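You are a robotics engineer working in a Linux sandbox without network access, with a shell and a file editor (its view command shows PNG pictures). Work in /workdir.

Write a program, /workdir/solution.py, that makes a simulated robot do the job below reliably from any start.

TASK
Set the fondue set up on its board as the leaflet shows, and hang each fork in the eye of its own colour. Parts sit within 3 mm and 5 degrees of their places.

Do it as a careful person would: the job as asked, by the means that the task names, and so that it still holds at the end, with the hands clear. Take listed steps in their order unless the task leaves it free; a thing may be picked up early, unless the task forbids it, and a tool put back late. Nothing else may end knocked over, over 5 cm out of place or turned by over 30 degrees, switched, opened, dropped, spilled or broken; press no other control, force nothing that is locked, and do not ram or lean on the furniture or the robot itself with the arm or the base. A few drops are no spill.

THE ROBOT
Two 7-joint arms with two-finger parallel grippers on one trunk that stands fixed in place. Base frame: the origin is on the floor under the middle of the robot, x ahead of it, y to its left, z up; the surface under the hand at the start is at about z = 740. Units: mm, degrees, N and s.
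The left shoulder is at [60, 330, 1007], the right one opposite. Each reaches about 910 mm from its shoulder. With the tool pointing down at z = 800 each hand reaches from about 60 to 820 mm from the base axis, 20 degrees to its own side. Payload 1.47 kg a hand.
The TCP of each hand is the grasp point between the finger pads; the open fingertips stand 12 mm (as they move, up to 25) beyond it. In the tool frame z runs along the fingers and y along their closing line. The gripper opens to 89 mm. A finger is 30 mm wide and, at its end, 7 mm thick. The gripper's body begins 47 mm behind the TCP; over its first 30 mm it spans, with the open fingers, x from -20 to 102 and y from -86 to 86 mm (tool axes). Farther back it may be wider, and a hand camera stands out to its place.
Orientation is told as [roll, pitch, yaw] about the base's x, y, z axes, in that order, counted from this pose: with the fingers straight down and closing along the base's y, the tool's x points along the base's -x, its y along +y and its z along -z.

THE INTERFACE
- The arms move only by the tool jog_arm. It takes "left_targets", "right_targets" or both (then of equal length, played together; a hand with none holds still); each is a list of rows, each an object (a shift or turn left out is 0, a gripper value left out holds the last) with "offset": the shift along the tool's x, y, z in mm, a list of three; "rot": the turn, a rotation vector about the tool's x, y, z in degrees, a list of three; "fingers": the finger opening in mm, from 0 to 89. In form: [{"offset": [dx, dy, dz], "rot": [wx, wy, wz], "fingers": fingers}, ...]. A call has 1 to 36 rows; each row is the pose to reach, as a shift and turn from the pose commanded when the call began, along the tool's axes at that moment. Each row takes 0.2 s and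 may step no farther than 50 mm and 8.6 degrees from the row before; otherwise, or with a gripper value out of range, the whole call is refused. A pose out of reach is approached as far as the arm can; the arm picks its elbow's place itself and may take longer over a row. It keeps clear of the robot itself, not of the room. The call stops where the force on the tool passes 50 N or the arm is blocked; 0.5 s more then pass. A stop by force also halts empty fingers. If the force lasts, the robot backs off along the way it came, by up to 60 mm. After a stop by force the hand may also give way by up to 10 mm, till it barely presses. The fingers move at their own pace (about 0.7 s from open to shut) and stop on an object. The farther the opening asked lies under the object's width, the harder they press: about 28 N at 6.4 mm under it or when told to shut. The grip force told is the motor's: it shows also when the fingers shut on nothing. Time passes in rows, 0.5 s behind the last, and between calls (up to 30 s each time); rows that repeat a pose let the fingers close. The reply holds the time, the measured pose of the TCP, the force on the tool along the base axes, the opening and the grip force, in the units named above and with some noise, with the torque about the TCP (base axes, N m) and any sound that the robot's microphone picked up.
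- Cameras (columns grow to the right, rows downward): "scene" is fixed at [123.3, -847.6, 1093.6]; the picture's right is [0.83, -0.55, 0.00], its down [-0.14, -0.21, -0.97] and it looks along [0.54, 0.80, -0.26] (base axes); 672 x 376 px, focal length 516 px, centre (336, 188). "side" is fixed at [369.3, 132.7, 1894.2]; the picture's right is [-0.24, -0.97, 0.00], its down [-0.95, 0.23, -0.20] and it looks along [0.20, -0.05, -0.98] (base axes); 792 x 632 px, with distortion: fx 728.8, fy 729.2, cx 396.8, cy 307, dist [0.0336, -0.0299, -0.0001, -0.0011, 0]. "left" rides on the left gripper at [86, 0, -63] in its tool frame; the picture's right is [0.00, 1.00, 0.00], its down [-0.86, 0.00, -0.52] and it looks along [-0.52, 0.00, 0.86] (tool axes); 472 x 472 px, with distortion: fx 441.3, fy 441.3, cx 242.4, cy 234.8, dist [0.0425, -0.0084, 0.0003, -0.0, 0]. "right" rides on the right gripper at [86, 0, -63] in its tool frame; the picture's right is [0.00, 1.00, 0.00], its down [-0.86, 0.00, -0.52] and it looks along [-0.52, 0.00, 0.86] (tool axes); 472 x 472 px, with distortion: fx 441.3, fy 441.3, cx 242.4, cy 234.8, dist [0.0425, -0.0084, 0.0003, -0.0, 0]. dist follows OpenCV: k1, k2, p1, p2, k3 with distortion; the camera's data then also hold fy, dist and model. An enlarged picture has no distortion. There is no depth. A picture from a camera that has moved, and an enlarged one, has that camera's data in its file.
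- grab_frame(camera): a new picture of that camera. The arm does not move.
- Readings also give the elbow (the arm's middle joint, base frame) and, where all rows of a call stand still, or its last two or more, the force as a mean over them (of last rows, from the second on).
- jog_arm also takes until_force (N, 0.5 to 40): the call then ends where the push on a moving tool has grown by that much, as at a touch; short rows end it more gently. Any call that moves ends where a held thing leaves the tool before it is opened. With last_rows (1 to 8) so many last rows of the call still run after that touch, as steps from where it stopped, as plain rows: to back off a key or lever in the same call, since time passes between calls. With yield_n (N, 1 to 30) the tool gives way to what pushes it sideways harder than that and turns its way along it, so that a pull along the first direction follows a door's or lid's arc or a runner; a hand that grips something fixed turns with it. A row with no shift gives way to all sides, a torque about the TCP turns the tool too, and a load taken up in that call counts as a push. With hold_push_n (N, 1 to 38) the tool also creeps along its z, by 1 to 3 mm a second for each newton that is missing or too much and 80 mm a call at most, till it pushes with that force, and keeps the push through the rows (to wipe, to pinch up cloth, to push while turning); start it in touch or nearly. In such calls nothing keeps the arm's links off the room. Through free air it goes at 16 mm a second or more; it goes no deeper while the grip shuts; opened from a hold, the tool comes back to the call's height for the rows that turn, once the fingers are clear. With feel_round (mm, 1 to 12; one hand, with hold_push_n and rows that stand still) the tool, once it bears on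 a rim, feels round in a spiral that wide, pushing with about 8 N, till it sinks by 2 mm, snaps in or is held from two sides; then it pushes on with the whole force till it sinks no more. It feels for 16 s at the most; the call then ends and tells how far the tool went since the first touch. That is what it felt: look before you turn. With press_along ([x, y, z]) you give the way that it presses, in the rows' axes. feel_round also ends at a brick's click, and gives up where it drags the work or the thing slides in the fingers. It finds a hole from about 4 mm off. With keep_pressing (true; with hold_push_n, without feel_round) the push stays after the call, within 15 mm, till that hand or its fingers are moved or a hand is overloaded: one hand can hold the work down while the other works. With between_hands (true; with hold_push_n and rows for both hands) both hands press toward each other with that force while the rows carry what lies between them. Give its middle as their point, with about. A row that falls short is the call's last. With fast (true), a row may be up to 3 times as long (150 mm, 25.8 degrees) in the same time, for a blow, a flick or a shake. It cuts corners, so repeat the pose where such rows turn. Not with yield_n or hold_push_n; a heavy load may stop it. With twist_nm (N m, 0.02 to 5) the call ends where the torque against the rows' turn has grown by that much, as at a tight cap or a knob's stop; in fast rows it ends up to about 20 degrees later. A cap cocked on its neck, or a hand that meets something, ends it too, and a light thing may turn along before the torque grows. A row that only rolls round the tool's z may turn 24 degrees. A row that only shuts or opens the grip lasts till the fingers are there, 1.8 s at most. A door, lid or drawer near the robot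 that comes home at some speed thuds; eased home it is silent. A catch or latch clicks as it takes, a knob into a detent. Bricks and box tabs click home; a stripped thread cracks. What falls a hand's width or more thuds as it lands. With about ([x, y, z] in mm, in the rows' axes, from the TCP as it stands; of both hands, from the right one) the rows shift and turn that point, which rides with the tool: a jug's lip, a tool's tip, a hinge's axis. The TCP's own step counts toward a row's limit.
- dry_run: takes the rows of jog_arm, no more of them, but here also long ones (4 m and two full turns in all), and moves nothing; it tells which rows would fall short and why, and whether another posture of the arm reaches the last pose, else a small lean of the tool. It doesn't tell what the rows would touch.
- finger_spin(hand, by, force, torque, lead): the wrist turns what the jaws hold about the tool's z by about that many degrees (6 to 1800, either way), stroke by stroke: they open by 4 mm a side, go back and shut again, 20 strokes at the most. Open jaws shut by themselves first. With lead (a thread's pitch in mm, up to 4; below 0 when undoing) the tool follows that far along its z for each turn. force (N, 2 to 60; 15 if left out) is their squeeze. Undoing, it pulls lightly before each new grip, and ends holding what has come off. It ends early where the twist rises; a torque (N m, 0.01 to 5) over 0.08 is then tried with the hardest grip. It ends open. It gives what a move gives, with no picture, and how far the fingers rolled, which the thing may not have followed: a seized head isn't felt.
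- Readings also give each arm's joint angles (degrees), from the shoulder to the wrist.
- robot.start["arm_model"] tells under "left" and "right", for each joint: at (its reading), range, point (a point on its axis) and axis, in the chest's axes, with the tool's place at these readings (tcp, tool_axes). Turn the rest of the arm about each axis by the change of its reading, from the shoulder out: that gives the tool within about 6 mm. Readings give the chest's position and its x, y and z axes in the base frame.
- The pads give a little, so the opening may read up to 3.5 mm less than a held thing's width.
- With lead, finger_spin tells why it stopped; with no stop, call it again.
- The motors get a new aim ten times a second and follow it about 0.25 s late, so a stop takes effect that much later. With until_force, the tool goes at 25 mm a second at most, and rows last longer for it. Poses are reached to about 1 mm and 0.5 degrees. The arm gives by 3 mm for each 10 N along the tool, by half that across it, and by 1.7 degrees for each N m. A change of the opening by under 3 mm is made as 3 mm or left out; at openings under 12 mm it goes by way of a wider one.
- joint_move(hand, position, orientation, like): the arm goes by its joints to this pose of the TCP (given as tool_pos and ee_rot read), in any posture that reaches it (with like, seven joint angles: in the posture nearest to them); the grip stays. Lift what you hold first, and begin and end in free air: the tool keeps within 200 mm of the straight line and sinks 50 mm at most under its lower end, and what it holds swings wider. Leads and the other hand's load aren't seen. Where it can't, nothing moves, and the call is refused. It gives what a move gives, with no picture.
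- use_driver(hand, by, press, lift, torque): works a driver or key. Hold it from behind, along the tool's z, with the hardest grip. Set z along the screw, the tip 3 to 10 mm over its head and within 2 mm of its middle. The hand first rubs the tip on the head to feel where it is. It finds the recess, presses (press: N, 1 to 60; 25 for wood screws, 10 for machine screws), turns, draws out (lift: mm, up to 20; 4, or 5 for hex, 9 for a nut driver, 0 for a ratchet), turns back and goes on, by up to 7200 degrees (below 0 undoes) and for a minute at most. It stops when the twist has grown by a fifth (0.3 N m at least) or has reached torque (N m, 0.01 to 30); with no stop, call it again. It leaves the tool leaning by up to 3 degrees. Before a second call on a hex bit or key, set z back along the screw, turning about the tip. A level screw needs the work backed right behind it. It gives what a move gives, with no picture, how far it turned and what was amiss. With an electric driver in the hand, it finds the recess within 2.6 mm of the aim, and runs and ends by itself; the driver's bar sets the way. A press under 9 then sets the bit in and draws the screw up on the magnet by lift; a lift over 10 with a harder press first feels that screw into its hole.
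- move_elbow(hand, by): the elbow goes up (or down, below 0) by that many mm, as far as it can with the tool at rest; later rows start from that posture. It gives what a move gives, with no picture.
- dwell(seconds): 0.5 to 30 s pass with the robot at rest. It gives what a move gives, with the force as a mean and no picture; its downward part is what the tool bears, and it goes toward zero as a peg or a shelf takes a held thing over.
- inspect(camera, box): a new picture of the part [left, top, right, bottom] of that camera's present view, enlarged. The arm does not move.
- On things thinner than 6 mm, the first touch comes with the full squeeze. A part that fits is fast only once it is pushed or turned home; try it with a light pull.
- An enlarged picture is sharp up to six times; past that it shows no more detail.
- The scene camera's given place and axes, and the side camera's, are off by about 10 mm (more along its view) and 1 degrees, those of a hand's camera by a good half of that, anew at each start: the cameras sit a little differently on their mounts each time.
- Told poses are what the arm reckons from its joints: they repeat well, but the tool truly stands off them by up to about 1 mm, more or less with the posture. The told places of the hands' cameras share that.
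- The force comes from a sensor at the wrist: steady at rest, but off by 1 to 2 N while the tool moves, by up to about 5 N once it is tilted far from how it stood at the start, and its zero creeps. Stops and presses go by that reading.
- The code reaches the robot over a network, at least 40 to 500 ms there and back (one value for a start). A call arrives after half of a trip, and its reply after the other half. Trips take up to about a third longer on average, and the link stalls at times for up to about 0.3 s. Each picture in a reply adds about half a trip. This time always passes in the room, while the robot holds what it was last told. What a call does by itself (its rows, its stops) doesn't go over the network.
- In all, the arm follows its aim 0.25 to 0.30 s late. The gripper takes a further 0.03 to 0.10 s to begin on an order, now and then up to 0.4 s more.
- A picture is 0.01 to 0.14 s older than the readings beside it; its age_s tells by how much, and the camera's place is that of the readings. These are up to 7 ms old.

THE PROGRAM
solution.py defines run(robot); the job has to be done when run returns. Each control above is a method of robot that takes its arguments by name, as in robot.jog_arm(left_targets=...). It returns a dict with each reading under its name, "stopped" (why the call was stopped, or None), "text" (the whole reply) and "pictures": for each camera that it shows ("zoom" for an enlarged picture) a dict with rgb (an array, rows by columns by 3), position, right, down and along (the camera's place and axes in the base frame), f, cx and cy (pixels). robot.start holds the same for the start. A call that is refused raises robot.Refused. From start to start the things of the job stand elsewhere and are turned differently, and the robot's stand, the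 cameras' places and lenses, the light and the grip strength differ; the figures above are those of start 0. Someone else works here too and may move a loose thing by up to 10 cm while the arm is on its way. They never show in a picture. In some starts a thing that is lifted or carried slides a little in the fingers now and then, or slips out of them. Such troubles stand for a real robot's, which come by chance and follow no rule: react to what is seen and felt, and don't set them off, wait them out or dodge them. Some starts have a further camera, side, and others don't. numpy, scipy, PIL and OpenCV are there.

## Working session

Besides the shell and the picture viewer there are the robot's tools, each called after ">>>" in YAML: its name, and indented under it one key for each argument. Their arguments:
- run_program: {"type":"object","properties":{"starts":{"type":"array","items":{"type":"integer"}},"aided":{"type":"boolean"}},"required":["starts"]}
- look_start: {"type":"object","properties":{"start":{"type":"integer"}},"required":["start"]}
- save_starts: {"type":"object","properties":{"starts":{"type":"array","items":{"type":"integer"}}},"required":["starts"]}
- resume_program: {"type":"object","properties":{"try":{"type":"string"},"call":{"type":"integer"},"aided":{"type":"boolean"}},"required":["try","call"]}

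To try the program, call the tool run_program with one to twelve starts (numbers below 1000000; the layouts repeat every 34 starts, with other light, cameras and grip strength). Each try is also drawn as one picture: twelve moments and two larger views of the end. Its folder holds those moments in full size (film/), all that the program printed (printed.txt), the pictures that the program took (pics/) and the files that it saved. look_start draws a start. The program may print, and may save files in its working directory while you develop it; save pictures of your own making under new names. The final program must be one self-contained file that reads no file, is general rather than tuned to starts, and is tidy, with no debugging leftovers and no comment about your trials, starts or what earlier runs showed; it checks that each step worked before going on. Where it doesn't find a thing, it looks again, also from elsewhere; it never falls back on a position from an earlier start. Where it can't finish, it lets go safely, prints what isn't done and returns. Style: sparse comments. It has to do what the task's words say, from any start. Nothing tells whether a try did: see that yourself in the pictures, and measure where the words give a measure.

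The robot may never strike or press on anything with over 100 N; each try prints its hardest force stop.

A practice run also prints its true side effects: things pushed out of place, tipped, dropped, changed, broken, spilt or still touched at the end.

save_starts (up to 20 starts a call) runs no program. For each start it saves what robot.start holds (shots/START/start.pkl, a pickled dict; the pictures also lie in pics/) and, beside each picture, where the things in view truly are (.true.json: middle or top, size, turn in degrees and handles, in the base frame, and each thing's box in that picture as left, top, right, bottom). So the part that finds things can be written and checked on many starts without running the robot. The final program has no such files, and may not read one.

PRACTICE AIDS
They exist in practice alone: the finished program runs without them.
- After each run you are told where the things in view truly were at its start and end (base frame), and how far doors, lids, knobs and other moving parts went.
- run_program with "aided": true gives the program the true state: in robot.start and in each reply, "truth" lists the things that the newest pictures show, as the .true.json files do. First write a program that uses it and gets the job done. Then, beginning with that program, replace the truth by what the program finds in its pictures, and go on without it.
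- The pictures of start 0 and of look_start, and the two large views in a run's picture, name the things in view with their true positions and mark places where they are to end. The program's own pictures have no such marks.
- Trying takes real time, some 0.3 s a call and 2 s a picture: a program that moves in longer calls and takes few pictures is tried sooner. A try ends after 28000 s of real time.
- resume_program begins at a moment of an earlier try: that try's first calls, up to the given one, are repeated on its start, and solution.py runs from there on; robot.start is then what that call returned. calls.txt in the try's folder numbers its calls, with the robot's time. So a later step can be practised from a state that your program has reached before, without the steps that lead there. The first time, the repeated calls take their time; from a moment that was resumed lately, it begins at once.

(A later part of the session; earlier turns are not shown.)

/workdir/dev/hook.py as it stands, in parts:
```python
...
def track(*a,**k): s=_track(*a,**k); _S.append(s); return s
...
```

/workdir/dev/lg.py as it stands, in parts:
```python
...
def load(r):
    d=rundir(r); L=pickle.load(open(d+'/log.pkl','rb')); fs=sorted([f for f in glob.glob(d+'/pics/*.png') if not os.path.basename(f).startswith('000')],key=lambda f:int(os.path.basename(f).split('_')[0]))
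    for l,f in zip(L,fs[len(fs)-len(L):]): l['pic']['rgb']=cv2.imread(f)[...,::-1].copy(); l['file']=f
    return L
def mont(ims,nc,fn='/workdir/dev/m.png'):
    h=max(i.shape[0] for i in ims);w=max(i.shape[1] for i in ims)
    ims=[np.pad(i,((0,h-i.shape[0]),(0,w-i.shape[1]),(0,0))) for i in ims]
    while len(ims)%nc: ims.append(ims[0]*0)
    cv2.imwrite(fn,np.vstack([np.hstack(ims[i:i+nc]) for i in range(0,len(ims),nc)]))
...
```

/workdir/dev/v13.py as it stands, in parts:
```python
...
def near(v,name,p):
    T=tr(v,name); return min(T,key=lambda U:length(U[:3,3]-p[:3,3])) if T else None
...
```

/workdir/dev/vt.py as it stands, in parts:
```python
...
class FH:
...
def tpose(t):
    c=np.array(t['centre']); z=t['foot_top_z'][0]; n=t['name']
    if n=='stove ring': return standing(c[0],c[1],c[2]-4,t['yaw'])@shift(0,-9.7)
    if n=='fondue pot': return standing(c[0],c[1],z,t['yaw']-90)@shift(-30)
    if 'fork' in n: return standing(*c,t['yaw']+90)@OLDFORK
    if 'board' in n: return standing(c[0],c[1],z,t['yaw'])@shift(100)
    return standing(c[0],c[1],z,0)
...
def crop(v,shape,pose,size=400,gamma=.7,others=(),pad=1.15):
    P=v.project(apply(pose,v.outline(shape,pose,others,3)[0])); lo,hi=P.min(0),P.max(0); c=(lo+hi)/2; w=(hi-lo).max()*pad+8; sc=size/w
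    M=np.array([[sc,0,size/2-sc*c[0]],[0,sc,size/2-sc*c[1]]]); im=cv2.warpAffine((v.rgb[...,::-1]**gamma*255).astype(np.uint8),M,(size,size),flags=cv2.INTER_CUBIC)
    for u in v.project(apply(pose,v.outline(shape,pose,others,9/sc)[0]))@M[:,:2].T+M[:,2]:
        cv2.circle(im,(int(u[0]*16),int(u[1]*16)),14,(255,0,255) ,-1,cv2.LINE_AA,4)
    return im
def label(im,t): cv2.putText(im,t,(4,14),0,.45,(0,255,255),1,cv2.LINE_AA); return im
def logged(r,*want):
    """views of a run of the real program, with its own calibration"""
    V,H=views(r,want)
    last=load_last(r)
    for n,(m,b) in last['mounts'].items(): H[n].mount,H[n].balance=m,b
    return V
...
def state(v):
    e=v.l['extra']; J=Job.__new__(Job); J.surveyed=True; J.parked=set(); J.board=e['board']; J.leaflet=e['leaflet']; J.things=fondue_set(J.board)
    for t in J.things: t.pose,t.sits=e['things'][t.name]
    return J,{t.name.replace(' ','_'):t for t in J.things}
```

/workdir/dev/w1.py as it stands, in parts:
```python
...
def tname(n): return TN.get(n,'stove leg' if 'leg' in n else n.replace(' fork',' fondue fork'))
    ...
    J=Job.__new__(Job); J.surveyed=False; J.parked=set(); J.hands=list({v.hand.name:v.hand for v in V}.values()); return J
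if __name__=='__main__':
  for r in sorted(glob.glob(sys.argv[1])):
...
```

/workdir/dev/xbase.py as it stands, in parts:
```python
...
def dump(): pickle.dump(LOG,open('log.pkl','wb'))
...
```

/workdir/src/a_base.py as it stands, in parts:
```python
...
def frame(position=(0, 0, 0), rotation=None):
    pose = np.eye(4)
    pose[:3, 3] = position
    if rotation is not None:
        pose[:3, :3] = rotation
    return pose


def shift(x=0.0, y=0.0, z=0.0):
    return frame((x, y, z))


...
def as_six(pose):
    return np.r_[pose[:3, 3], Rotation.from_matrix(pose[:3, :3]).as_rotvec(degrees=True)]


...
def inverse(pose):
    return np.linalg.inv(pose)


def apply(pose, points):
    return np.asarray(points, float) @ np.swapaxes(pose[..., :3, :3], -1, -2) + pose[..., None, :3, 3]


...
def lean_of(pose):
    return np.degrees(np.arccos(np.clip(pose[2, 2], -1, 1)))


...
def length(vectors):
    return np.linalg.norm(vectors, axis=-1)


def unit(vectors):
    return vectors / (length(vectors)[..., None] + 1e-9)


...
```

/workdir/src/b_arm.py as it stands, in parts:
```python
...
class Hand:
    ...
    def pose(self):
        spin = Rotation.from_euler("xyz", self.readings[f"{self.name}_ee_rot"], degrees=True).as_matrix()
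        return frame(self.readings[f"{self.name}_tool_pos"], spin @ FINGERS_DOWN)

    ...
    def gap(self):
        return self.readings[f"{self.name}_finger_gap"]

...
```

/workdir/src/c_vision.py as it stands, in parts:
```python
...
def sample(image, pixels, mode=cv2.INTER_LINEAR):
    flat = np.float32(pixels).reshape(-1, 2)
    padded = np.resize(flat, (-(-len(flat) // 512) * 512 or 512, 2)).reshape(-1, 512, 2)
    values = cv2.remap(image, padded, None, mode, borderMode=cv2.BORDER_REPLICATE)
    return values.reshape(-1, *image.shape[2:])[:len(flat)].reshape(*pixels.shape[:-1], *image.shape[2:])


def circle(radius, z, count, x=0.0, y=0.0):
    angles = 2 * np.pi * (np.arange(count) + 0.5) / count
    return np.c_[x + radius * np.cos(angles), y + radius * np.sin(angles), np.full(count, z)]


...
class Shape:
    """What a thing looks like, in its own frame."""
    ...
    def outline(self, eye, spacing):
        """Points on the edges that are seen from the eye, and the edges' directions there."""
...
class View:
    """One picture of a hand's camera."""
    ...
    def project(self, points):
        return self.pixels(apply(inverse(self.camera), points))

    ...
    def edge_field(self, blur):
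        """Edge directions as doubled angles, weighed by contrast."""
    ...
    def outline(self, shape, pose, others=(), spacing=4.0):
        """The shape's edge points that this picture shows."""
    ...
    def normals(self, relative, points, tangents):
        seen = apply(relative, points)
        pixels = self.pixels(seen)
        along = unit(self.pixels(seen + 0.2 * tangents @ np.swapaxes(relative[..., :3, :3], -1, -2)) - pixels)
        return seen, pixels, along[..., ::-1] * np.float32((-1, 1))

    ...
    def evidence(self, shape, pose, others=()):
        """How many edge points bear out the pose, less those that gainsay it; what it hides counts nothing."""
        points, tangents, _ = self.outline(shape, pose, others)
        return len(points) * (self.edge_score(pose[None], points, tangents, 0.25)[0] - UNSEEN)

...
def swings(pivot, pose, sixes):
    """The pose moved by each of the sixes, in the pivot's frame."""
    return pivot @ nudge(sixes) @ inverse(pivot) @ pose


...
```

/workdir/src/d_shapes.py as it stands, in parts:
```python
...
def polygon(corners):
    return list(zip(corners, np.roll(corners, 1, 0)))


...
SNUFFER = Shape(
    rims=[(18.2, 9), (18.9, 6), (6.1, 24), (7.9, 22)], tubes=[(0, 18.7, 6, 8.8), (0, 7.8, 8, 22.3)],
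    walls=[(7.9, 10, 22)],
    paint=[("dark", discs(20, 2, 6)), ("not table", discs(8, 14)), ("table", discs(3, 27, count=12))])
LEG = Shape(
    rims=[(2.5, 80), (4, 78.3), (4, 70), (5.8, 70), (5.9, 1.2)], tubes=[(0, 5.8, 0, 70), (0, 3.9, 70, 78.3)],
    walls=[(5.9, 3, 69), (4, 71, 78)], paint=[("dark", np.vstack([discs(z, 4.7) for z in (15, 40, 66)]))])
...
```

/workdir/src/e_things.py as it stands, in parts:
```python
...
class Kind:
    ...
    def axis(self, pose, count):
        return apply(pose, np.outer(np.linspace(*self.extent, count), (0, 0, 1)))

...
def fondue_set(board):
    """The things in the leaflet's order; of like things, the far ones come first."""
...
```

```bash
cd /workdir/dev; python - <<'EOF'
from vt import *
V=logged('/workdir/runs/018_start58','find snuffer','examine snuffer')
for i,v in enumerate(V[:9]): print(i,v.tag,v.l['call'],v.l['extra'].get('n_earlier'),[ {k:x[k] for k in x if k not in('box','name')} for x in v.l['truth'] if x['name']=='burner snuffer'])
ims=[label((v.rgb[...,::-1]*255).astype(np.uint8).copy(),'%d %s'%(i,v.tag)) for i,v in enumerate(V[:11])]
mont([cv2.resize(ims[i],None,fx=.75,fy=.75,interpolation=cv2.INTER_AREA) for i in (1,3,4,6,7,9,10)]+[crop(V[3],SNUFFER,shift(700,-511,741),354,.7,pad=2)],4)
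EOF
sed -n '/red fork/,+12p' ../runs/018_start66/out.txt | cut -c1-200 | head -24
```

```text
0 find snuffer 158 None [{'centre': [766.0, -495.0, 752.0], 'size': [38.0, 38.0, 24.0], 'yaw': 120.0, 'tilt': 0, 'foot_top_z': [740.0, 764.0]}]
1 examine snuffer 162 1 [{'centre': [766.0, -495.0, 752.0], 'size': [38.0, 38.0, 24.0], 'yaw': 120.0, 'tilt': 0, 'foot_top_z': [740.0, 764.0]}]
2 examine snuffer 166 1 [{'centre': [766.0, -495.0, 752.0], 'size': [38.0, 38.0, 24.0], 'yaw': 120.0, 'tilt': 0, 'foot_top_z': [740.0, 764.0]}]
3 find snuffer 183 None [{'centre': [700.0, -511.0, 753.0], 'size': [38.0, 38.0, 24.0], 'yaw': 97.0, 'tilt': 129, 'foot_top_z': [729.0, 776.0]}]
4 find snuffer 186 None [{'centre': [700.0, -511.0, 753.0], 'size': [38.0, 38.0, 24.0], 'yaw': 97.0, 'tilt': 129, 'foot_top_z': [729.0, 776.0]}]
5 find snuffer 189 None [{'centre': [700.0, -511.0, 753.0], 'size': [38.0, 38.0, 24.0], 'yaw': 97.0, 'tilt': 129, 'foot_top_z': [729.0, 776.0]}]
6 examine snuffer 193 1 [{'centre': [700.0, -511.0, 753.0], 'size': [38.0, 38.0, 24.0], 'yaw': 97.0, 'tilt': 129, 'foot_top_z': [729.0, 776.0]}]
7 examine snuffer 197 1 [{'centre': [700.0, -511.0, 753.0], 'size': [38.0, 38.0, 24.0], 'yaw': 97.0, 'tilt': 129, 'foot_top_z': [729.0, 776.0]}]
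8 examine snuffer 201 1 [{'centre': [700.0, -511.0, 753.0], 'size': [38.0, 38.0, 24.0], 'yaw': 97.0, 'tilt': 129, 'foot_top_z': [729.0, 776.0]}]
[395 792s] red fork right tilt 34 margin 26
[399 799s]   confirm 0.68/1.00 err[ 1.  -0.7  0. ]
[401 801s]   confirm 0.63/1.00 err[ 1.4 -0.3  0. ]
[404 808s]   picked gap 12.8 force 27.6
[410 816s]   sight 0.47/0.60 0.80/1.00 0.40/0.58 0.66/1.00 0.62/1.00 held moved [-5.6 -0.  -1.  -0.4 10.6  0.3] SLID board [-0.1 -1.2] 0.4 err[-1.1 -1.3  0. ]
[413 820s]   sight 0.78/1.00 0.79/1.00 0.62/1.00 0.62/1.00 0.52/1.00 held moved [-0.  -0.  -0.  -0.1  0.   0. ]  board [ 0.5 -0.8] 0.4 err[-0.5 -0.8  0. ]
[417 837s]   lower -2.3 [0.2, -1.2, 1.3]
[420 841s]   verify red fork False 0.62/1.00 0.09/0.64 0.11/0.90 False 
[429 856s]   examine red fork False 0.43   
[429 856s]   SETBACK examine red_fork in transfer: it is not in its place 
[442 881s]   examine red fork True 0.92 loose rel [  54.4 -104.3 -173.5] lean 90.0 yaw 100.3 err[-113.3  -20.     0.5] 
[442 881s]   found red fork [ 429.5 -190.   746.5] err[-113.3  -20.     0.5] 
[442 881s] red fork left tilt 30 margin 2
[488 943s]   examine red fork True 0.92 loose rel [  54.3 -104.4 -173.5] lean 90.0 yaw 101.0 err[-113.4  -19.8    0.5] 
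[488 943s]   found red fork [ 429.4 -189.8  746.5] err[-113.4  -19.8    0.5] 
[488 943s] red fork left tilt 30 margin 3
[510 968s]   confirm 0.73/1.00 err[-114.6  -20.2    0.5]
[512 970s]   confirm 0.70/1.00 err[-112.8  -19.7    0.5]
[514 975s]   SETBACK look red_fork in pick: the fingers met something 13 mm short of it 
[526 996s]   examine red fork True 0.92 loose rel [  54.4 -104.2 -173.5] lean 90.0 yaw 101.0 err[-113.2  -19.9    0.5] 
[526 996s]   found red fork [ 429.6 -189.9  746.5] err[-113.2  -19.9    0.5] 
[526 996s] red fork left tilt 30 margin 3
[549 1021s]   confirm 0.73/1.00 err[-114.7  -20.1    0.5]
[551 1023s]   confirm 0.71/1.00 err[-112.8  -19.4    0.5]
```

View /workdir/dev/m.png

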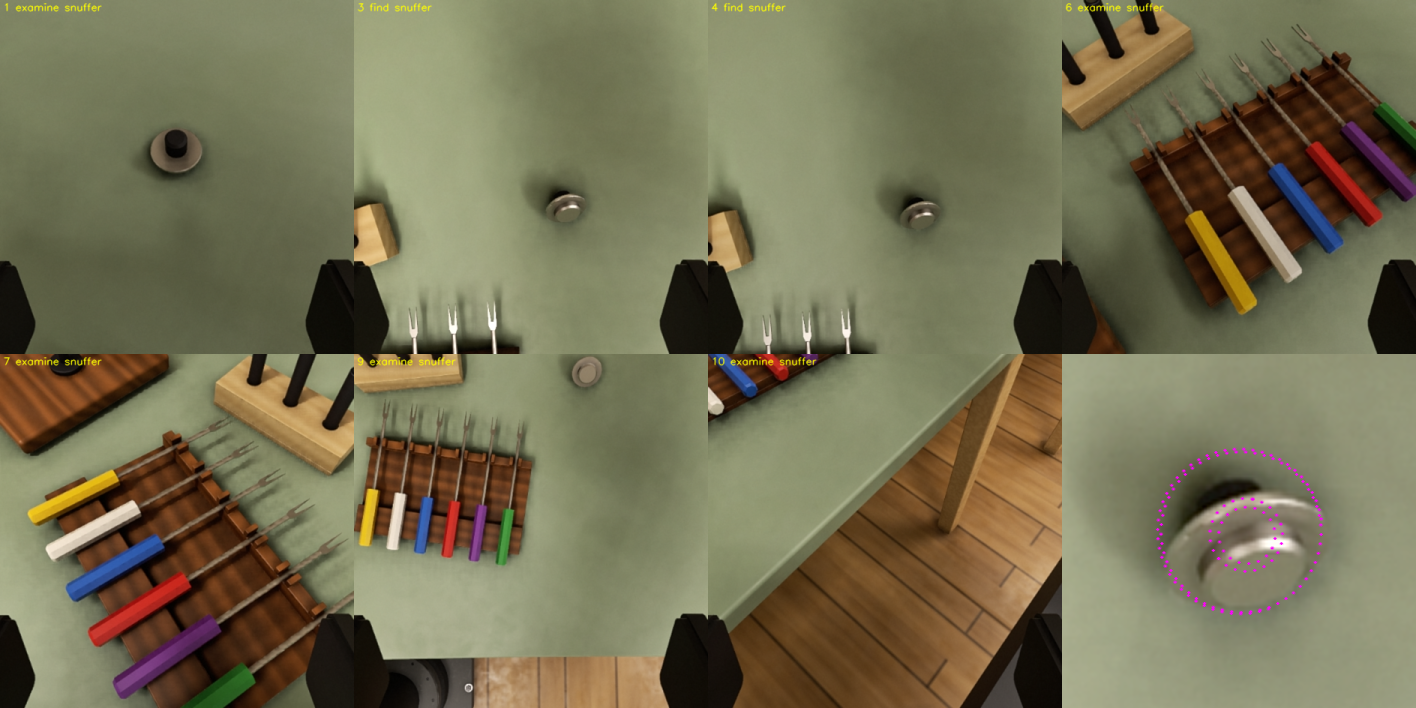

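```bash
cd /workdir/dev; python - <<'EOF'
from vt import *
V=logged('/workdir/runs/018_start66','red_fork')
for i,v in enumerate(V[:20]): print(i,v.tag,v.l['call'],[ (x['centre'],x['tilt'],x['yaw']) for x in v.l['truth'] if x['name']=='red fondue fork'],v.tool[:3,3].round(1))
ims=[cv2.resize(label((v.rgb[...,::-1]*255).astype(np.uint8).copy(),'%d %s'%(i,v.tag)),(400,400),interpolation=cv2.INTER_AREA) for i,v in enumerate(V[:16])]
mont([ims[i] for i in (2,3,4,5,6,11,12,13)],4)
EOF
sed -n 408,422p ../runs/018_start66/calls.txt
```

```text
0 look red_fork 399 [([462.0, -333.0, 761.0], 90, -97.0)] [ 334.4 -318.8  909.5]
1 look red_fork 401 [([462.0, -333.0, 761.0], 90, -97.0)] [ 335.9 -318.4  843.4]
2 sight red_fork 409 [([426.0, -179.0, 1018.0], 3, 112.0)] [ 399.6 -191.  1105.7]
3 sight red_fork 410 [([427.0, -179.0, 1018.0], 3, 112.0)] [ 399.6 -191.  1105.7]
4 hover red_fork 412 [([523.0, -141.0, 991.0], 8, 112.0)] [ 511.1 -145.7 1082.3]
5 hover red_fork 413 [([523.0, -141.0, 991.0], 8, 112.0)] [ 511.1 -145.7 1082.3]
6 after red_fork 420 [([486.0, -179.0, 746.0], 88, 99.0)] [ 454.7 -168.4 1014.9]
7 examine red_fork 425 [([486.0, -179.0, 746.0], 88, 99.0)] [ 425.5  -91.1 1010.9]
8 examine red_fork 429 [([486.0, -179.0, 746.0], 88, 99.0)] [ 488.6 -245.7 1010.8]
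9 find red_fork 434 [([486.0, -179.0, 746.0], 88, 99.0)] [ 412.3 -260.1  959.2]
10 examine red_fork 438 [([486.0, -179.0, 746.0], 88, 99.0)] [ 321.1 -141.7  837.4]
11 examine red_fork 442 [([486.0, -179.0, 746.0], 88, 99.0)] [ 379.6 -298.6  837.8]
12 look red_fork 472 [([486.0, -179.0, 746.0], 88, 99.0)] [ 370.4 -200.   910.1]
13 look red_fork 474 [([486.0, -179.0, 746.0], 88, 99.0)] [ 402.2 -194.8  831.9]
14 find red_fork 482 [([486.0, -179.0, 746.0], 88, 99.0)] [ 384.5 -127.5  959.4]
15 examine red_fork 485 [([486.0, -179.0, 746.0], 88, 99.0)] [360.2 -93.4 838. ]
16 examine red_fork 488 [([486.0, -179.0, 746.0], 88, 99.0)] [ 321.  -140.7  838. ]
17 look red_fork 510 [([486.0, -179.0, 746.0], 88, 99.0)] [ 370.7 -200.9  910.4]
18 look red_fork 512 [([486.0, -179.0, 746.0], 88, 99.0)] [ 401.9 -195.2  832.1]
19 find red_fork 520 [([486.0, -179.0, 746.0], 88, 99.0)] [ 387.2 -126.5  959.5]
408 820.5 s jog_arm
409 820.8 s grab_frame
410 821.6 s inspect
411 823.9 s jog_arm
412 829.9 s jog_arm
413 834.5 s jog_arm
414 837.3 s jog_arm
415 838.6 s jog_arm
416 840.8 s jog_arm
417 841.1 s grab_frame
418 844.2 s joint_move
419 846.3 s joint_move
420 848.0 s jog_arm
421 849.5 s jog_arm
422 849.7 s grab_frame
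```

View /workdir/dev/m.png

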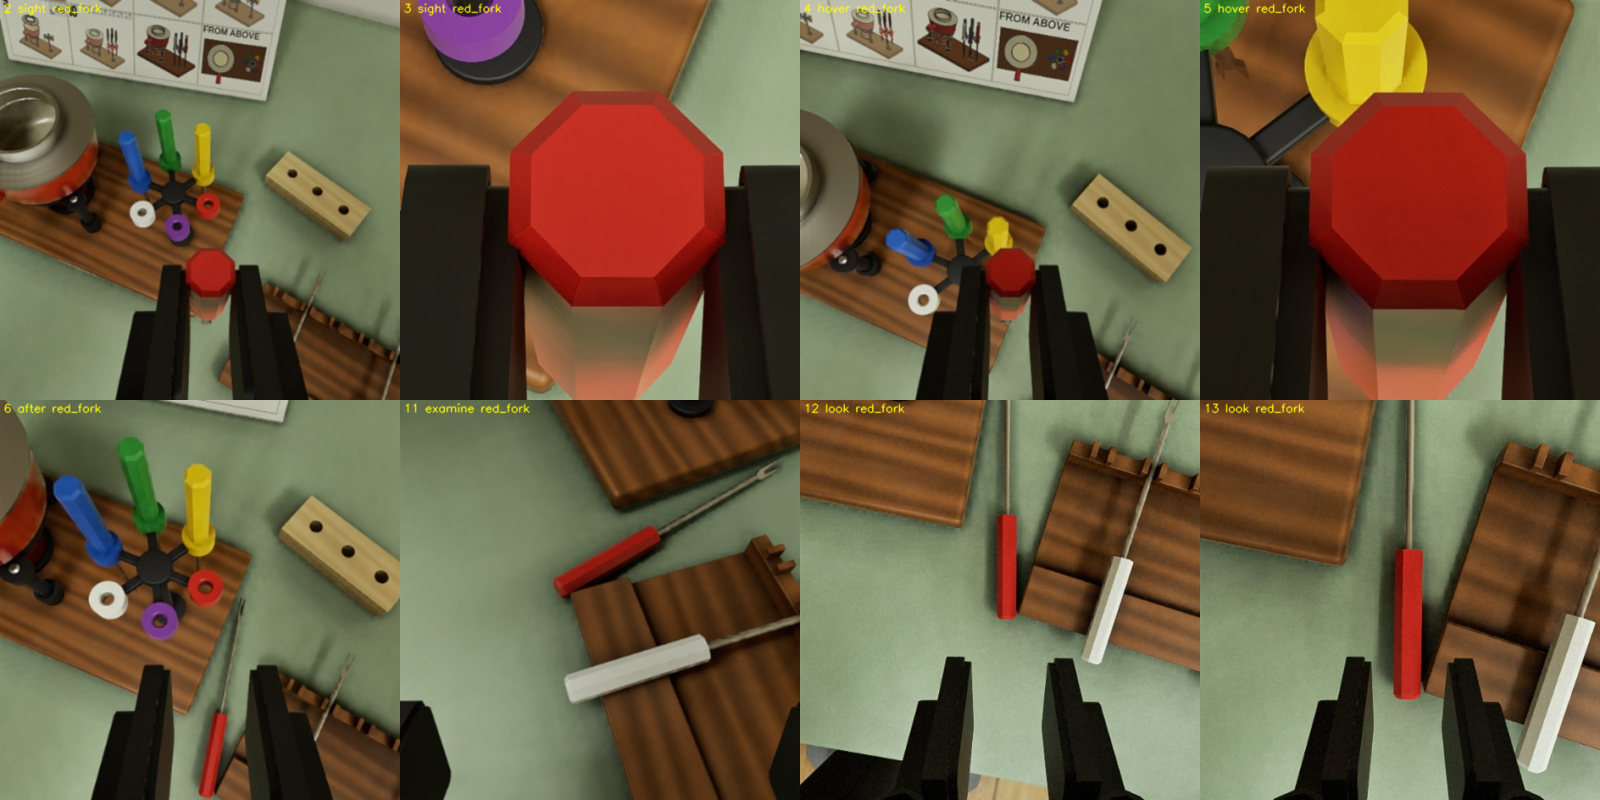

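```bash
cd /workdir/dev; python - <<'EOF'
from vt import *
V=logged('/workdir/runs/018_start66','sight red_fork','hover red_fork','sight blue_fork'); ims=[]
for v in (V[2],V[4],V[0]):
    J,T=state(v); t=T[v.tag.split()[1]]; k=t.kind; held=v.l['extra']['held']; shape=k.shape.bare; pads=v.tool@shift(z=16)
    firm = track(v, shape, v.tool @ held, (2, 1.5, 2, 0, 0, 0), np.array([1, 1, 1, 0.4, 1.2, 0.4]), pads, lever=50).pose
    spread=(3,1,3,.4,3,.4)
    slid = track(v, shape, firm, (13, 0, 13, 0, 14, 0), spread, pads, lever=50).pose
    end = frame(k.axis(slid, 2)[1], v.tool[:3, :3]); A=np.arange(-18,18,1.)
    leans = swings(end, slid, np.outer(A, (0, 0, 0, 0, 1, 0)))
    print(v.tag,'slid',as_six(inverse(held)@inverse(v.tool)@slid),'lean',lean_of(slid),[x['tilt'] for x in v.l['truth'] if x['name'].startswith(t.name[:3])])
    print(' '.join('%.0f:%.0f/%d'%(np.degrees(np.arcsin(p[:3,2]@unit(v.tool[:3,2]*(1,1,0)))),v.evidence(shape,p),len(v.outline(shape,p)[0])) for p in leans))
    im=cv2.resize((v.rgb[270:410,180:320,::-1]**.8*255).astype(np.uint8),None,fx=3.5,fy=3.5,interpolation=cv2.INTER_CUBIC); ims.append(im)
mont(ims,3)
EOF
```

```text
sight red_fork slid [-6.42  0.14 -4.7  -0.07 10.03  0.05] lean 9.889023493854623 [3]
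8:4/119 7:5/118 6:6/114 5:7/110 4:8/108 3:10/103 2:9/100 1:10/96 0:13/92 -1:19/90 -2:21/87 -3:15/84 -4:13/80 -5:14/77 -6:18/73 -7:21/68 -8:17/67 -9:22/60 -10:28/56 -11:21/46 -12:21/44 -13:20/44 -14:20/43 -15:21/42 -16:20/43 -17:19/44 -18:25/55 -19:18/57 -20:13/62 -21:15/68 -22:14/73 -23:11/78 -24:8/82 -25:8/86 -26:7/91 -27:2/96
hover red_fork slid [-0.01  0.01 -0.42 -0.03 -0.01  0.01] lean 0.19874032238331707 [8]
18:4/115 17:4/110 16:4/107 15:7/106 14:9/102 13:10/97 12:11/94 11:14/93 10:18/90 9:21/87 8:23/84 7:18/80 6:14/80 5:16/76 4:18/72 3:19/66 2:17/62 1:20/61 -0:28/58 -1:20/47 -2:19/47 -3:18/48 -4:19/47 -5:20/48 -6:20/48 -7:24/55 -8:14/63 -9:12/65 -10:13/68 -11:15/76 -12:12/79 -13:8/84 -14:9/89 -15:7/94 -16:6/100 -17:4/103
sight blue_fork slid [-5.66  0.34  0.58 -0.06 10.8  -0.03] lean 10.656288692791042 [0]
7:1/124 6:2/123 5:4/119 4:1/117 3:2/113 2:6/108 1:14/104 0:31/102 -1:28/97 -2:16/96 -3:18/92 -4:20/86 -5:20/85 -6:20/80 -7:17/77 -8:21/73 -9:21/66 -10:26/66 -11:24/57 -12:20/53 -13:18/53 -14:18/52 -15:19/51 -16:19/52 -17:20/51 -18:20/54 -19:16/64 -20:13/67 -21:15/75 -22:10/79 -23:14/85 -24:16/89 -25:7/94 -26:-2/100 -27:-6/106 -28:-10/110
```

View /workdir/dev/m.png

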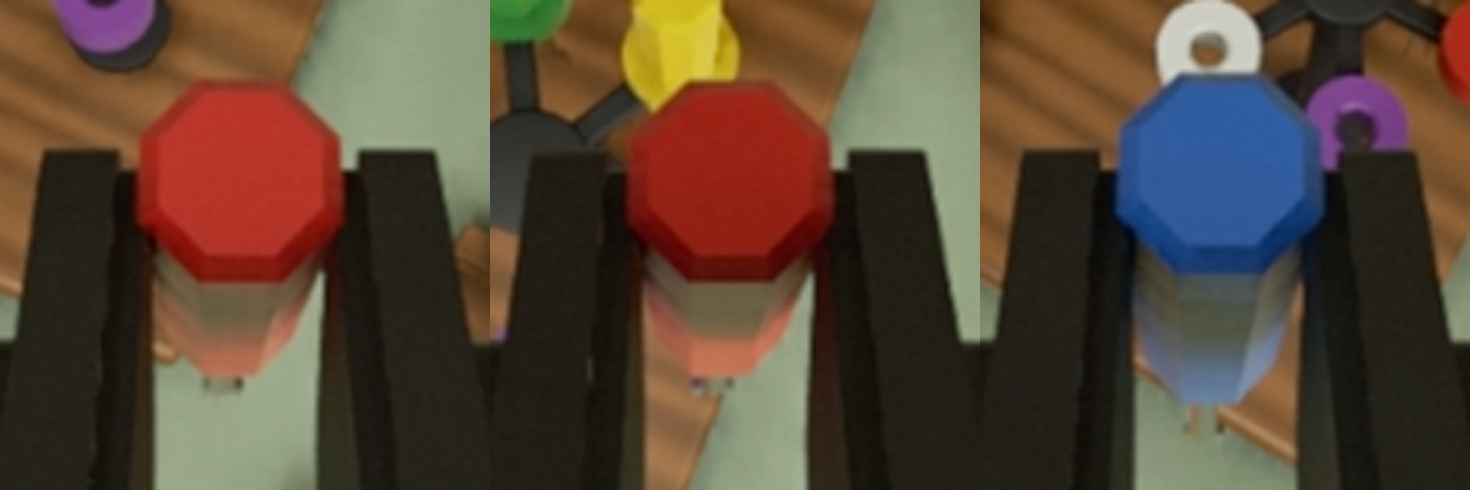

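```bash
cd /workdir/dev; cat > w14.py <<'EOF'
# collect lean scans of held rods
from w1 import *
D=[]
for r in sorted(glob.glob(sys.argv[1])):
    if not os.path.exists(r+'/log.pkl'): continue
    V=logged(r,'sight','hover')
    for v in V:
        J,T=state(v); t=T[v.tag.split()[1]]; k=t.kind
        if not k.rod: continue
        TT=[x for x in v.l['truth'] if x['name']==tname(t.name)]
        held=v.l['extra']['held']; shape=k.shape.bare; pads=v.tool@shift(z=16); spread=(3,1,3,.4,3,.4)
        if v.focus<500:
            firm = track(v, shape, v.tool @ held, (2, 1.5, 2, 0, 0, 0), np.array([1, 1, 1, 0.4, 1.2, 0.4]), pads, lever=50).pose
            slid = track(v, shape, firm, (13, 0, 13, 0, 14, 0), spread, pads, lever=50).pose
        else: slid=track(v, shape, slid, (1.5,1,1.5,0,0,0), spread, pads, lever=50).pose
        if not TT: continue
        x=min(TT,key=lambda x:length(x['centre']-slid[:3,3]))
        end = frame(k.axis(slid, 2)[1], v.tool[:3, :3]); f=unit(v.tool[:3,2]*(1,1,0))
        c=np.array(x['centre']); tl=np.degrees(np.arcsin(np.clip(unit(end[:3,3]-c)@f,-1,1)))
        if k.hangs and v.focus>500 or not k.hangs: tl=np.sign(tl)*x['tilt']
        D.append(dict(r=r[-2:],tag=v.tag,zoom=v.focus>500,l=v.l,mount=v.hand.mount,balance=v.hand.balance,slid=slid,held=held,true=np.sign(tl)*x['tilt'],name=t.name))
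pickle.dump(D,open(sys.argv[2],'wb')); print(len(D))
EOF
(OMP_NUM_THREADS=1 python w14.py '/workdir/runs/01[46]*' rodsA.pkl &); OMP_NUM_THREADS=1 python w14.py '/workdir/runs/01[78]*' rodsB.pkl; sleep 15; ls -la rods*
```

```text
242
302
-rw-r--r-- 1 agent agent 203204441 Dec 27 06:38 rodsA.pkl
-rw-r--r-- 1 agent agent 162832248 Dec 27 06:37 rodsB.pkl
```

```bash
cd /workdir/dev; cat > w15.py <<'EOF'
from w1 import *
TH={t.name:t for t in fondue_set(np.eye(4))}
def mk(d):
    h=FH(d['l']['hand']); r=d['l']['read']; h.gap=r[h.name+'_finger_gap']; h.pose=frame(r[h.name+'_tool_pos']); h.mount=d['mount']; h.balance=d['balance']
    return View(d['l']['pic'],h)
def scan(v,k,slid):
    shape=k.shape.bare; end = frame(k.axis(slid, 2)[1], v.tool[:3, :3]); f=unit(v.tool[:3,2]*(1,1,0))
    leans = swings(end, slid, np.outer(np.arange(-24,18,.5), (0, 0, 0, 0, 1, 0))); out=[]
    for p in leans:
        P,Tn,_=v.outline(shape,p); px=v.project(apply(p,P)); near=P[:,2]>k.extent[1]-11*(not k.hangs)-2
        crowd=(length(px[:,None]-px)<3).sum(1)
        dn=length(px[:,None]-px[near]).min(1) if near.any() else np.full(len(P),99)
        seen, pixels, normal = v.normals(np.float32(inverse(v.camera) @ p), P, Tn)
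        val = sample(v.edge_field(0), pixels); x, y = normal[..., 0], normal[..., 1]
        ag = np.minimum(val[..., 0] * (x * x - y * y) + val[..., 1] * 2 * x * y, 1)
        out.append((np.degrees(np.arcsin(p[:3,2]@f)),ag,crowd,dn,near))
    return out
if __name__=='__main__':
    S=[]
    for fn in sys.argv[1:]:
        for d in pickle.load(open(fn,'rb')):
            S.append((d['r'],d['tag'],d['zoom'],d['true'],scan(mk(d),TH[d['name']].kind,d['slid'])))
    pickle.dump(S,open(sys.argv[1][:-4]+'_s.pkl','wb'))
EOF
(OMP_NUM_THREADS=1 python w15.py rodsA.pkl &); OMP_NUM_THREADS=1 python w15.py rodsB.pkl; sleep 25; cat > w16.py <<'EOF'
import pickle,numpy as np
S=pickle.load(open('rodsA_s.pkl','rb'))+pickle.load(open('rodsB_s.pkl','rb'))
F={'old':lambda ag,c,dn,n:(ag-.3).sum(),'crowd':lambda ag,c,dn,n:((ag-.3)/c).sum(),'crowd.15':lambda ag,c,dn,n:((ag-.15)/c).sum(),
'far.3':lambda ag,c,dn,n:((ag-.3)/c)[dn>4].sum(),'far.2':lambda ag,c,dn,n:((ag-.2)/c)[dn>4].sum(),'far.1':lambda ag,c,dn,n:((ag-.1)/c)[dn>4].sum(),
'farmean':lambda ag,c,dn,n:(ag/c)[dn>4].sum()/((1/c)[dn>4].sum()+15),'far.1nc':lambda ag,c,dn,n:((ag-.1))[dn>4].sum()}
for grp,sel in (('fork zoom',lambda s:s[2]),('fork plain',lambda s:'fork' in s[1] and not s[2]),('leg',lambda s:'leg' in s[1])):
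    print(grp,sum(map(sel,S)))
    for n,f in F.items():
        bad=[];M=[]
        for s in filter(sel,S):
            A=np.array([o[0] for o in s[4]]); E=np.array([f(*o[1:]) for o in s[4]]); good=np.abs(np.abs(A)-abs(s[3]))<2.1
            if abs(s[3])>2: good=np.abs(A-s[3])<2.1
            if not good.any(): continue
            far=np.abs(A-A[good][E[good].argmax()])>4
            M.append((E[good].max()-E[far].max())/(E[good].max()-np.median(E)+1e-9))
            if not good[E.argmax()]: bad.append('%s %s %.0f>%.0f'%(s[0],s[1][:9],s[3],A[E.argmax()]))
        print('  %-9s'%n,'margin pct',np.percentile(M,(2,10,50)).round(2),len(bad),bad[:5])
EOF
python w16.py
```

```text
fork zoom 200
  old       margin pct [-50.22  -1.76   0.48] 80 ['44 sight gre 0>-16', '44 hover gre 0>-15', '44 sight blu 0>-11', '44 hover blu 0>-10', '44 sight whi 0>-20']
  crowd     margin pct [-7.06 -1.    0.62] 71 ['44 sight gre 0>-10', '44 hover gre 0>-8', '44 sight blu 0>-11', '44 hover blu 0>-10', '44 sight whi 0>-14']
  crowd.15  margin pct [-14.1   -1.12   0.61] 50 ['44 sight gre 0>-10', '44 hover gre 0>-8', '44 sight blu 0>-11', '44 hover blu 0>-10', '44 sight whi 0>-12']
  far.3     margin pct [-1.88 -0.16  0.76] 42 ['44 sight gre 0>-13', '44 hover gre 0>-8', '44 sight blu 0>-11', '44 hover blu 0>-10', '44 sight whi 0>-14']
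  far.2     margin pct [-1.16  0.23  0.82] 21 ['44 hover gre 0>10', '44 sight blu 0>-11', '44 hover blu 0>-10', '45 sight yel 0>-22', '46 sight red 0>-3']
  far.1     margin pct [-0.06  0.39  0.8 ] 13 ['44 hover gre 0>10', '44 sight blu 0>-4', '44 hover blu 0>4', '45 sight yel 0>-22', '46 sight red 0>-3']
  farmean   margin pct [-1.01 -0.1   0.71] 32 ['44 hover gre 0>3', '44 sight blu 0>-4', '44 hover blu 0>-10', '44 hover whi 0>-14', '45 sight yel 0>-22']
  far.1nc   margin pct [-0.03  0.41  0.8 ] 12 ['44 sight blu 0>-11', '44 hover blu 0>4', '45 sight yel 0>-22', '46 sight red 0>-3', '51 hover yel 0>10']
fork plain 200
  old       margin pct [-1.02 -0.06  0.55] 31 ['44 sight gre 0>-16', '44 hover gre 0>-15', '44 sight blu -0>-10', '44 hover blu -0>-10', '44 sight whi 0>-23']
  crowd     margin pct [-2.44 -0.07  0.6 ] 36 ['44 sight gre 0>-7', '44 hover gre 0>-15', '44 sight blu -0>-10', '44 hover blu -0>-10', '44 sight whi 0>-14']
  crowd.15  margin pct [-1.32  0.21  0.61] 21 ['44 sight gre 0>-7', '44 hover gre 0>9', '44 sight blu -0>-10', '44 hover blu -0>4', '44 sight whi 0>-12']
  far.3     margin pct [-0.75  0.22  0.7 ] 26 ['44 sight gre 0>-7', '44 hover gre 0>9', '44 sight blu -0>-19', '44 hover blu -0>-18', '44 sight whi 0>-13']
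  far.2     margin pct [-0.09  0.37  0.74] 16 ['44 hover gre 0>9', '44 sight blu -0>-20', '44 hover blu -0>4', '45 hover blu 0>3', '46 sight red -0>-2']
  far.1     margin pct [-0.17  0.36  0.68] 21 ['44 hover gre 0>9', '44 sight blu -0>-20', '44 hover blu -0>4', '44 hover whi 0>3', '45 hover gre 0>10']
  farmean   margin pct [-0.07  0.29  0.61] 18 ['44 hover gre 0>9', '44 sight blu -0>-20', '44 hover blu -0>4', '45 hover blu 0>3', '46 sight red -0>-2']
  far.1nc   margin pct [-0.1   0.41  0.73] 19 ['44 hover gre 0>9', '44 sight blu -0>-19', '44 hover blu -0>4', '44 sight whi 0>2', '44 hover whi 0>2']
leg 144
  old       margin pct [-0.09  0.23  0.5 ] 7 ['45 sight leg 0>-12', '45 hover leg -10>1', '46 sight leg 0>-4', '46 hover leg 0>-5', '47 hover leg 0>2']
  crowd     margin pct [-0.07  0.2   0.52] 9 ['45 hover leg 12>8', '45 sight leg 0>-12', '45 hover leg -10>1', '46 sight leg 0>-4', '46 hover leg 0>-5']
  crowd.15  margin pct [-0.09  0.17  0.51] 12 ['45 hover leg 0>-4', '45 hover leg 12>8', '45 sight leg 0>-12', '45 hover leg -10>1', '46 sight leg 0>-4']
  far.3     margin pct [-0.17  0.09  0.5 ] 21 ['44 hover leg 0>4', '45 hover leg 0>-4', '45 sight leg 0>-12', '45 hover leg -10>1', '45 hover leg 0>-5']
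  far.2     margin pct [-0.22  0.06  0.5 ] 24 ['44 hover leg 0>-3', '45 hover leg 0>-4', '45 sight leg 0>-12', '45 hover leg -10>1', '45 hover leg 0>-5']
  far.1     margin pct [-0.27  0.03  0.45] 24 ['44 hover leg 0>-3', '45 hover leg 0>-4', '45 sight leg 0>-12', '45 hover leg -10>1', '45 hover leg 0>-5']
  farmean   margin pct [-0.17  0.11  0.48] 19 ['44 hover leg 0>4', '45 hover leg 0>2', '45 hover leg 0>-4', '45 sight leg 0>-12', '45 hover leg -10>1']
  far.1nc   margin pct [-0.21  0.11  0.45] 20 ['44 hover leg 0>3', '45 hover leg 0>-4', '45 sight leg 0>-12', '45 hover leg -10>1', '45 hover leg 0>-5']
```

```bash
cd /workdir/dev; cat > w15.py <<'EOF'
from w1 import *
TH={t.name:t for t in fondue_set(np.eye(4))}
def mk(d):
    h=FH(d['l']['hand']); r=d['l']['read']; h.gap=r[h.name+'_finger_gap']; h.pose=frame(r[h.name+'_tool_pos']); h.mount=d['mount']; h.balance=d['balance']
    return View(d['l']['pic'],h)
def octagon(width, z): return circle(width / 2 / np.cos(np.pi / 8), z, 8)
CAP=Shape(lines=polygon(octagon(11, 35)) + polygon(octagon(13, 34)))
LCAP=Shape(rims=LEG.rims[:4],tubes=LEG.tubes,walls=[(4,71,78),(5.9,55,69)])
def scan(v,k,slid,blur):
    shape=k.shape.bare; end = frame(k.axis(slid, 2)[1], v.tool[:3, :3]); f=unit(v.tool[:3,2]*(1,1,0))
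    leans = swings(end, slid, np.outer(np.arange(-18,18,.5), (0, 0, 0, 0, 1, 0))); out=[]
    for p in leans:
        P,Tn,_=v.outline(shape,p); px=v.project(apply(p,P)); near=P[:,2]>k.extent[1]-11*(not k.hangs)-1.05
        crowd=(length(px[:,None]-px)<3).sum(1)
        dn=length(px[:,None]-px[near]).min(1) if near.any() else np.full(len(P),99)
        seen, pixels, normal = v.normals(np.float32(inverse(v.camera) @ p), P, Tn)
        val = sample(v.edge_field(blur), pixels); x, y = normal[..., 0], normal[..., 1]
        ag = np.minimum(val[..., 0] * (x * x - y * y) + val[..., 1] * 2 * x * y, 1)
        out.append((np.degrees(np.arcsin(p[:3,2]@f)),ag,crowd,dn,near))
    return out
if __name__=='__main__':
    S=[]
    for fn in sys.argv[1:]:
        for d in pickle.load(open(fn,'rb')):
            v=mk(d); k=TH[d['name']].kind; cap=CAP if k.hangs else LCAP; sp=(3,1,3,0.4,1,0.4)
            if not d['zoom']: p=track(v,cap,v.tool@d['held'],(13,0,13,0,0,0),sp).pose
            else: p=track(v,cap,p,(1,.5,1,0,0,0),sp).pose if last==(d['r'],d['tag']) else None
            last=(d['r'],d['tag'])
            if p is not None: S.append((d['r'],d['tag'],d['zoom'],d['true'],scan(v,k,p,2 if d['zoom'] else 1),as_six(inverse(d['held'])@inverse(v.tool)@p),d['l']['call']))
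    pickle.dump(S,open(sys.argv[1][:-4]+'_s.pkl','wb'))
EOF
(OMP_NUM_THREADS=1 python w15.py rodsA.pkl &); OMP_NUM_THREADS=1 python w15.py rodsB.pkl; sleep 25; python w16.py
```

```text
fork zoom 200
  old       margin pct [0.45 0.6  0.75] 1 ['66 hover red 8>-0']
  crowd     margin pct [0.41 0.6  0.74] 1 ['66 hover red 8>-0']
  crowd.15  margin pct [0.41 0.58 0.72] 1 ['66 hover red 8>-1']
  far.3     margin pct [0.39 0.59 0.78] 1 ['49 sight whi 0>-5']
  far.2     margin pct [0.46 0.67 0.81] 0 []
  far.1     margin pct [0.42 0.61 0.8 ] 0 []
  farmean   margin pct [0.25 0.51 0.71] 2 ['49 sight whi 0>-5', '66 sight red -2>-13']
  far.1nc   margin pct [0.51 0.63 0.8 ] 0 []
fork plain 200
  old       margin pct [-0.24  0.19  0.62] 12 ['44 hover gre 0>8', '46 hover yel -0>-15', '48 sight whi -0>-12', '49 sight red -1>-15', '51 hover yel 0>-8']
  crowd     margin pct [-0.14  0.15  0.65] 12 ['44 hover gre 0>-4', '45 hover blu 0>3', '46 hover yel -0>-14', '48 sight whi -0>-12', '49 sight red -1>-14']
  crowd.15  margin pct [0.05 0.36 0.64] 4 ['44 hover gre 0>8', '45 hover blu 0>3', '49 sight red -1>-7', '52 hover whi -0>-3']
  far.3     margin pct [-0.15  0.24  0.69] 9 ['44 hover gre 0>8', '45 hover gre 0>10', '45 hover blu 0>3', '48 sight whi -0>-11', '51 hover yel 0>-5']
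  far.2     margin pct [0.04 0.43 0.72] 7 ['44 hover gre 0>8', '45 hover gre 0>10', '45 hover blu 0>3', '48 sight whi -0>-11', '51 hover yel 0>-5']
  far.1     margin pct [-0.1   0.29  0.67] 12 ['44 hover gre 0>8', '45 hover gre 0>10', '45 hover blu 0>3', '45 hover whi 0>8', '46 hover blu -0>8']
  farmean   margin pct [0.12 0.37 0.66] 6 ['44 hover gre 0>8', '45 hover blu 0>3', '48 sight whi -0>-11', '51 hover yel 0>-5', '52 hover whi -0>-3']
  far.1nc   margin pct [-0.12  0.36  0.75] 8 ['44 hover gre 0>8', '45 hover gre 0>10', '45 hover yel 0>10', '45 hover blu 0>3', '45 hover whi 0>8']
leg 144
  old       margin pct [-11.2   -0.61   0.51] 23 ['45 hover leg 9>2', '45 hover leg 9>-1', '45 hover leg 9>1', '45 hover leg 9>1', '45 sight leg 0>-9']
  crowd     margin pct [-12.23  -0.57   0.52] 28 ['45 hover leg 9>3', '45 hover leg 9>-1', '45 hover leg 9>1', '45 hover leg 9>1', '45 hover leg 0>-4']
  crowd.15  margin pct [-6.66  0.    0.54] 32 ['45 hover leg 9>2', '45 hover leg 9>-1', '45 hover leg 9>1', '45 hover leg 9>-0', '45 hover leg 0>-4']
  far.3     margin pct [-12.64  -0.79   0.48] 47 ['44 hover leg 0>2', '44 hover leg 0>3', '44 hover leg 0>3', '45 hover leg 9>3', '45 hover leg 9>-1']
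  far.2     margin pct [-16.62  -0.68   0.44] 46 ['44 hover leg 0>-4', '45 hover leg 9>3', '45 hover leg 9>-1', '45 hover leg 9>1', '45 hover leg 9>-0']
  far.1     margin pct [-6.81 -0.36  0.43] 48 ['44 hover leg 0>-4', '45 hover leg 9>2', '45 hover leg 9>-1', '45 hover leg 9>1', '45 hover leg 9>-0']
  farmean   margin pct [-21.32  -0.62   0.45] 47 ['44 hover leg 0>2', '44 hover leg 0>3', '44 hover leg 0>3', '45 hover leg 9>3', '45 hover leg 9>-1']
  far.1nc   margin pct [-8.64 -0.33  0.42] 43 ['44 hover leg 0>2', '45 hover leg 9>2', '45 hover leg 9>-1', '45 hover leg 9>1', '45 hover leg 9>-0']
```

```bash
cd /workdir/dev; python - <<'EOF'
from vt import *
V=logged('/workdir/runs/018_start58','examine snuffer'); ims=[]
for v in (V[2],V[3]):
    F=[tpose(x) for x in v.l['truth'] if x['name']=='yellow fondue fork'][0]
    im=cv2.resize((v.rgb[...,::-1]**.7*255).astype(np.uint8),None,fx=1.6,fy=1.6,interpolation=cv2.INTER_CUBIC)
    def box(z0,z1,h,col,y0=-20,y1=190):
        s=np.sign(apply(inverse(F),[tpose(x)[:3,3] for x in v.l['truth'] if x['name']=='red fondue fork'])[0,1])
        P=apply(F,[(h-21,s*y0,z0),(h-21,s*y1,z0),(h-21,s*y1,z1),(h-21,s*y0,z1)])
        cv2.polylines(im,[np.int32((v.project(P)+.5)*1.6*16)],True,col,1,cv2.LINE_AA,4)
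    box(15,-15,14.5,(255,0,255)); box(-88,-98,19,(255,255,0)); box(15,-98,0,(0,255,255))
    ims.append(im[:560])
mont(ims,2)
EOF
```

```text
(no output)
```

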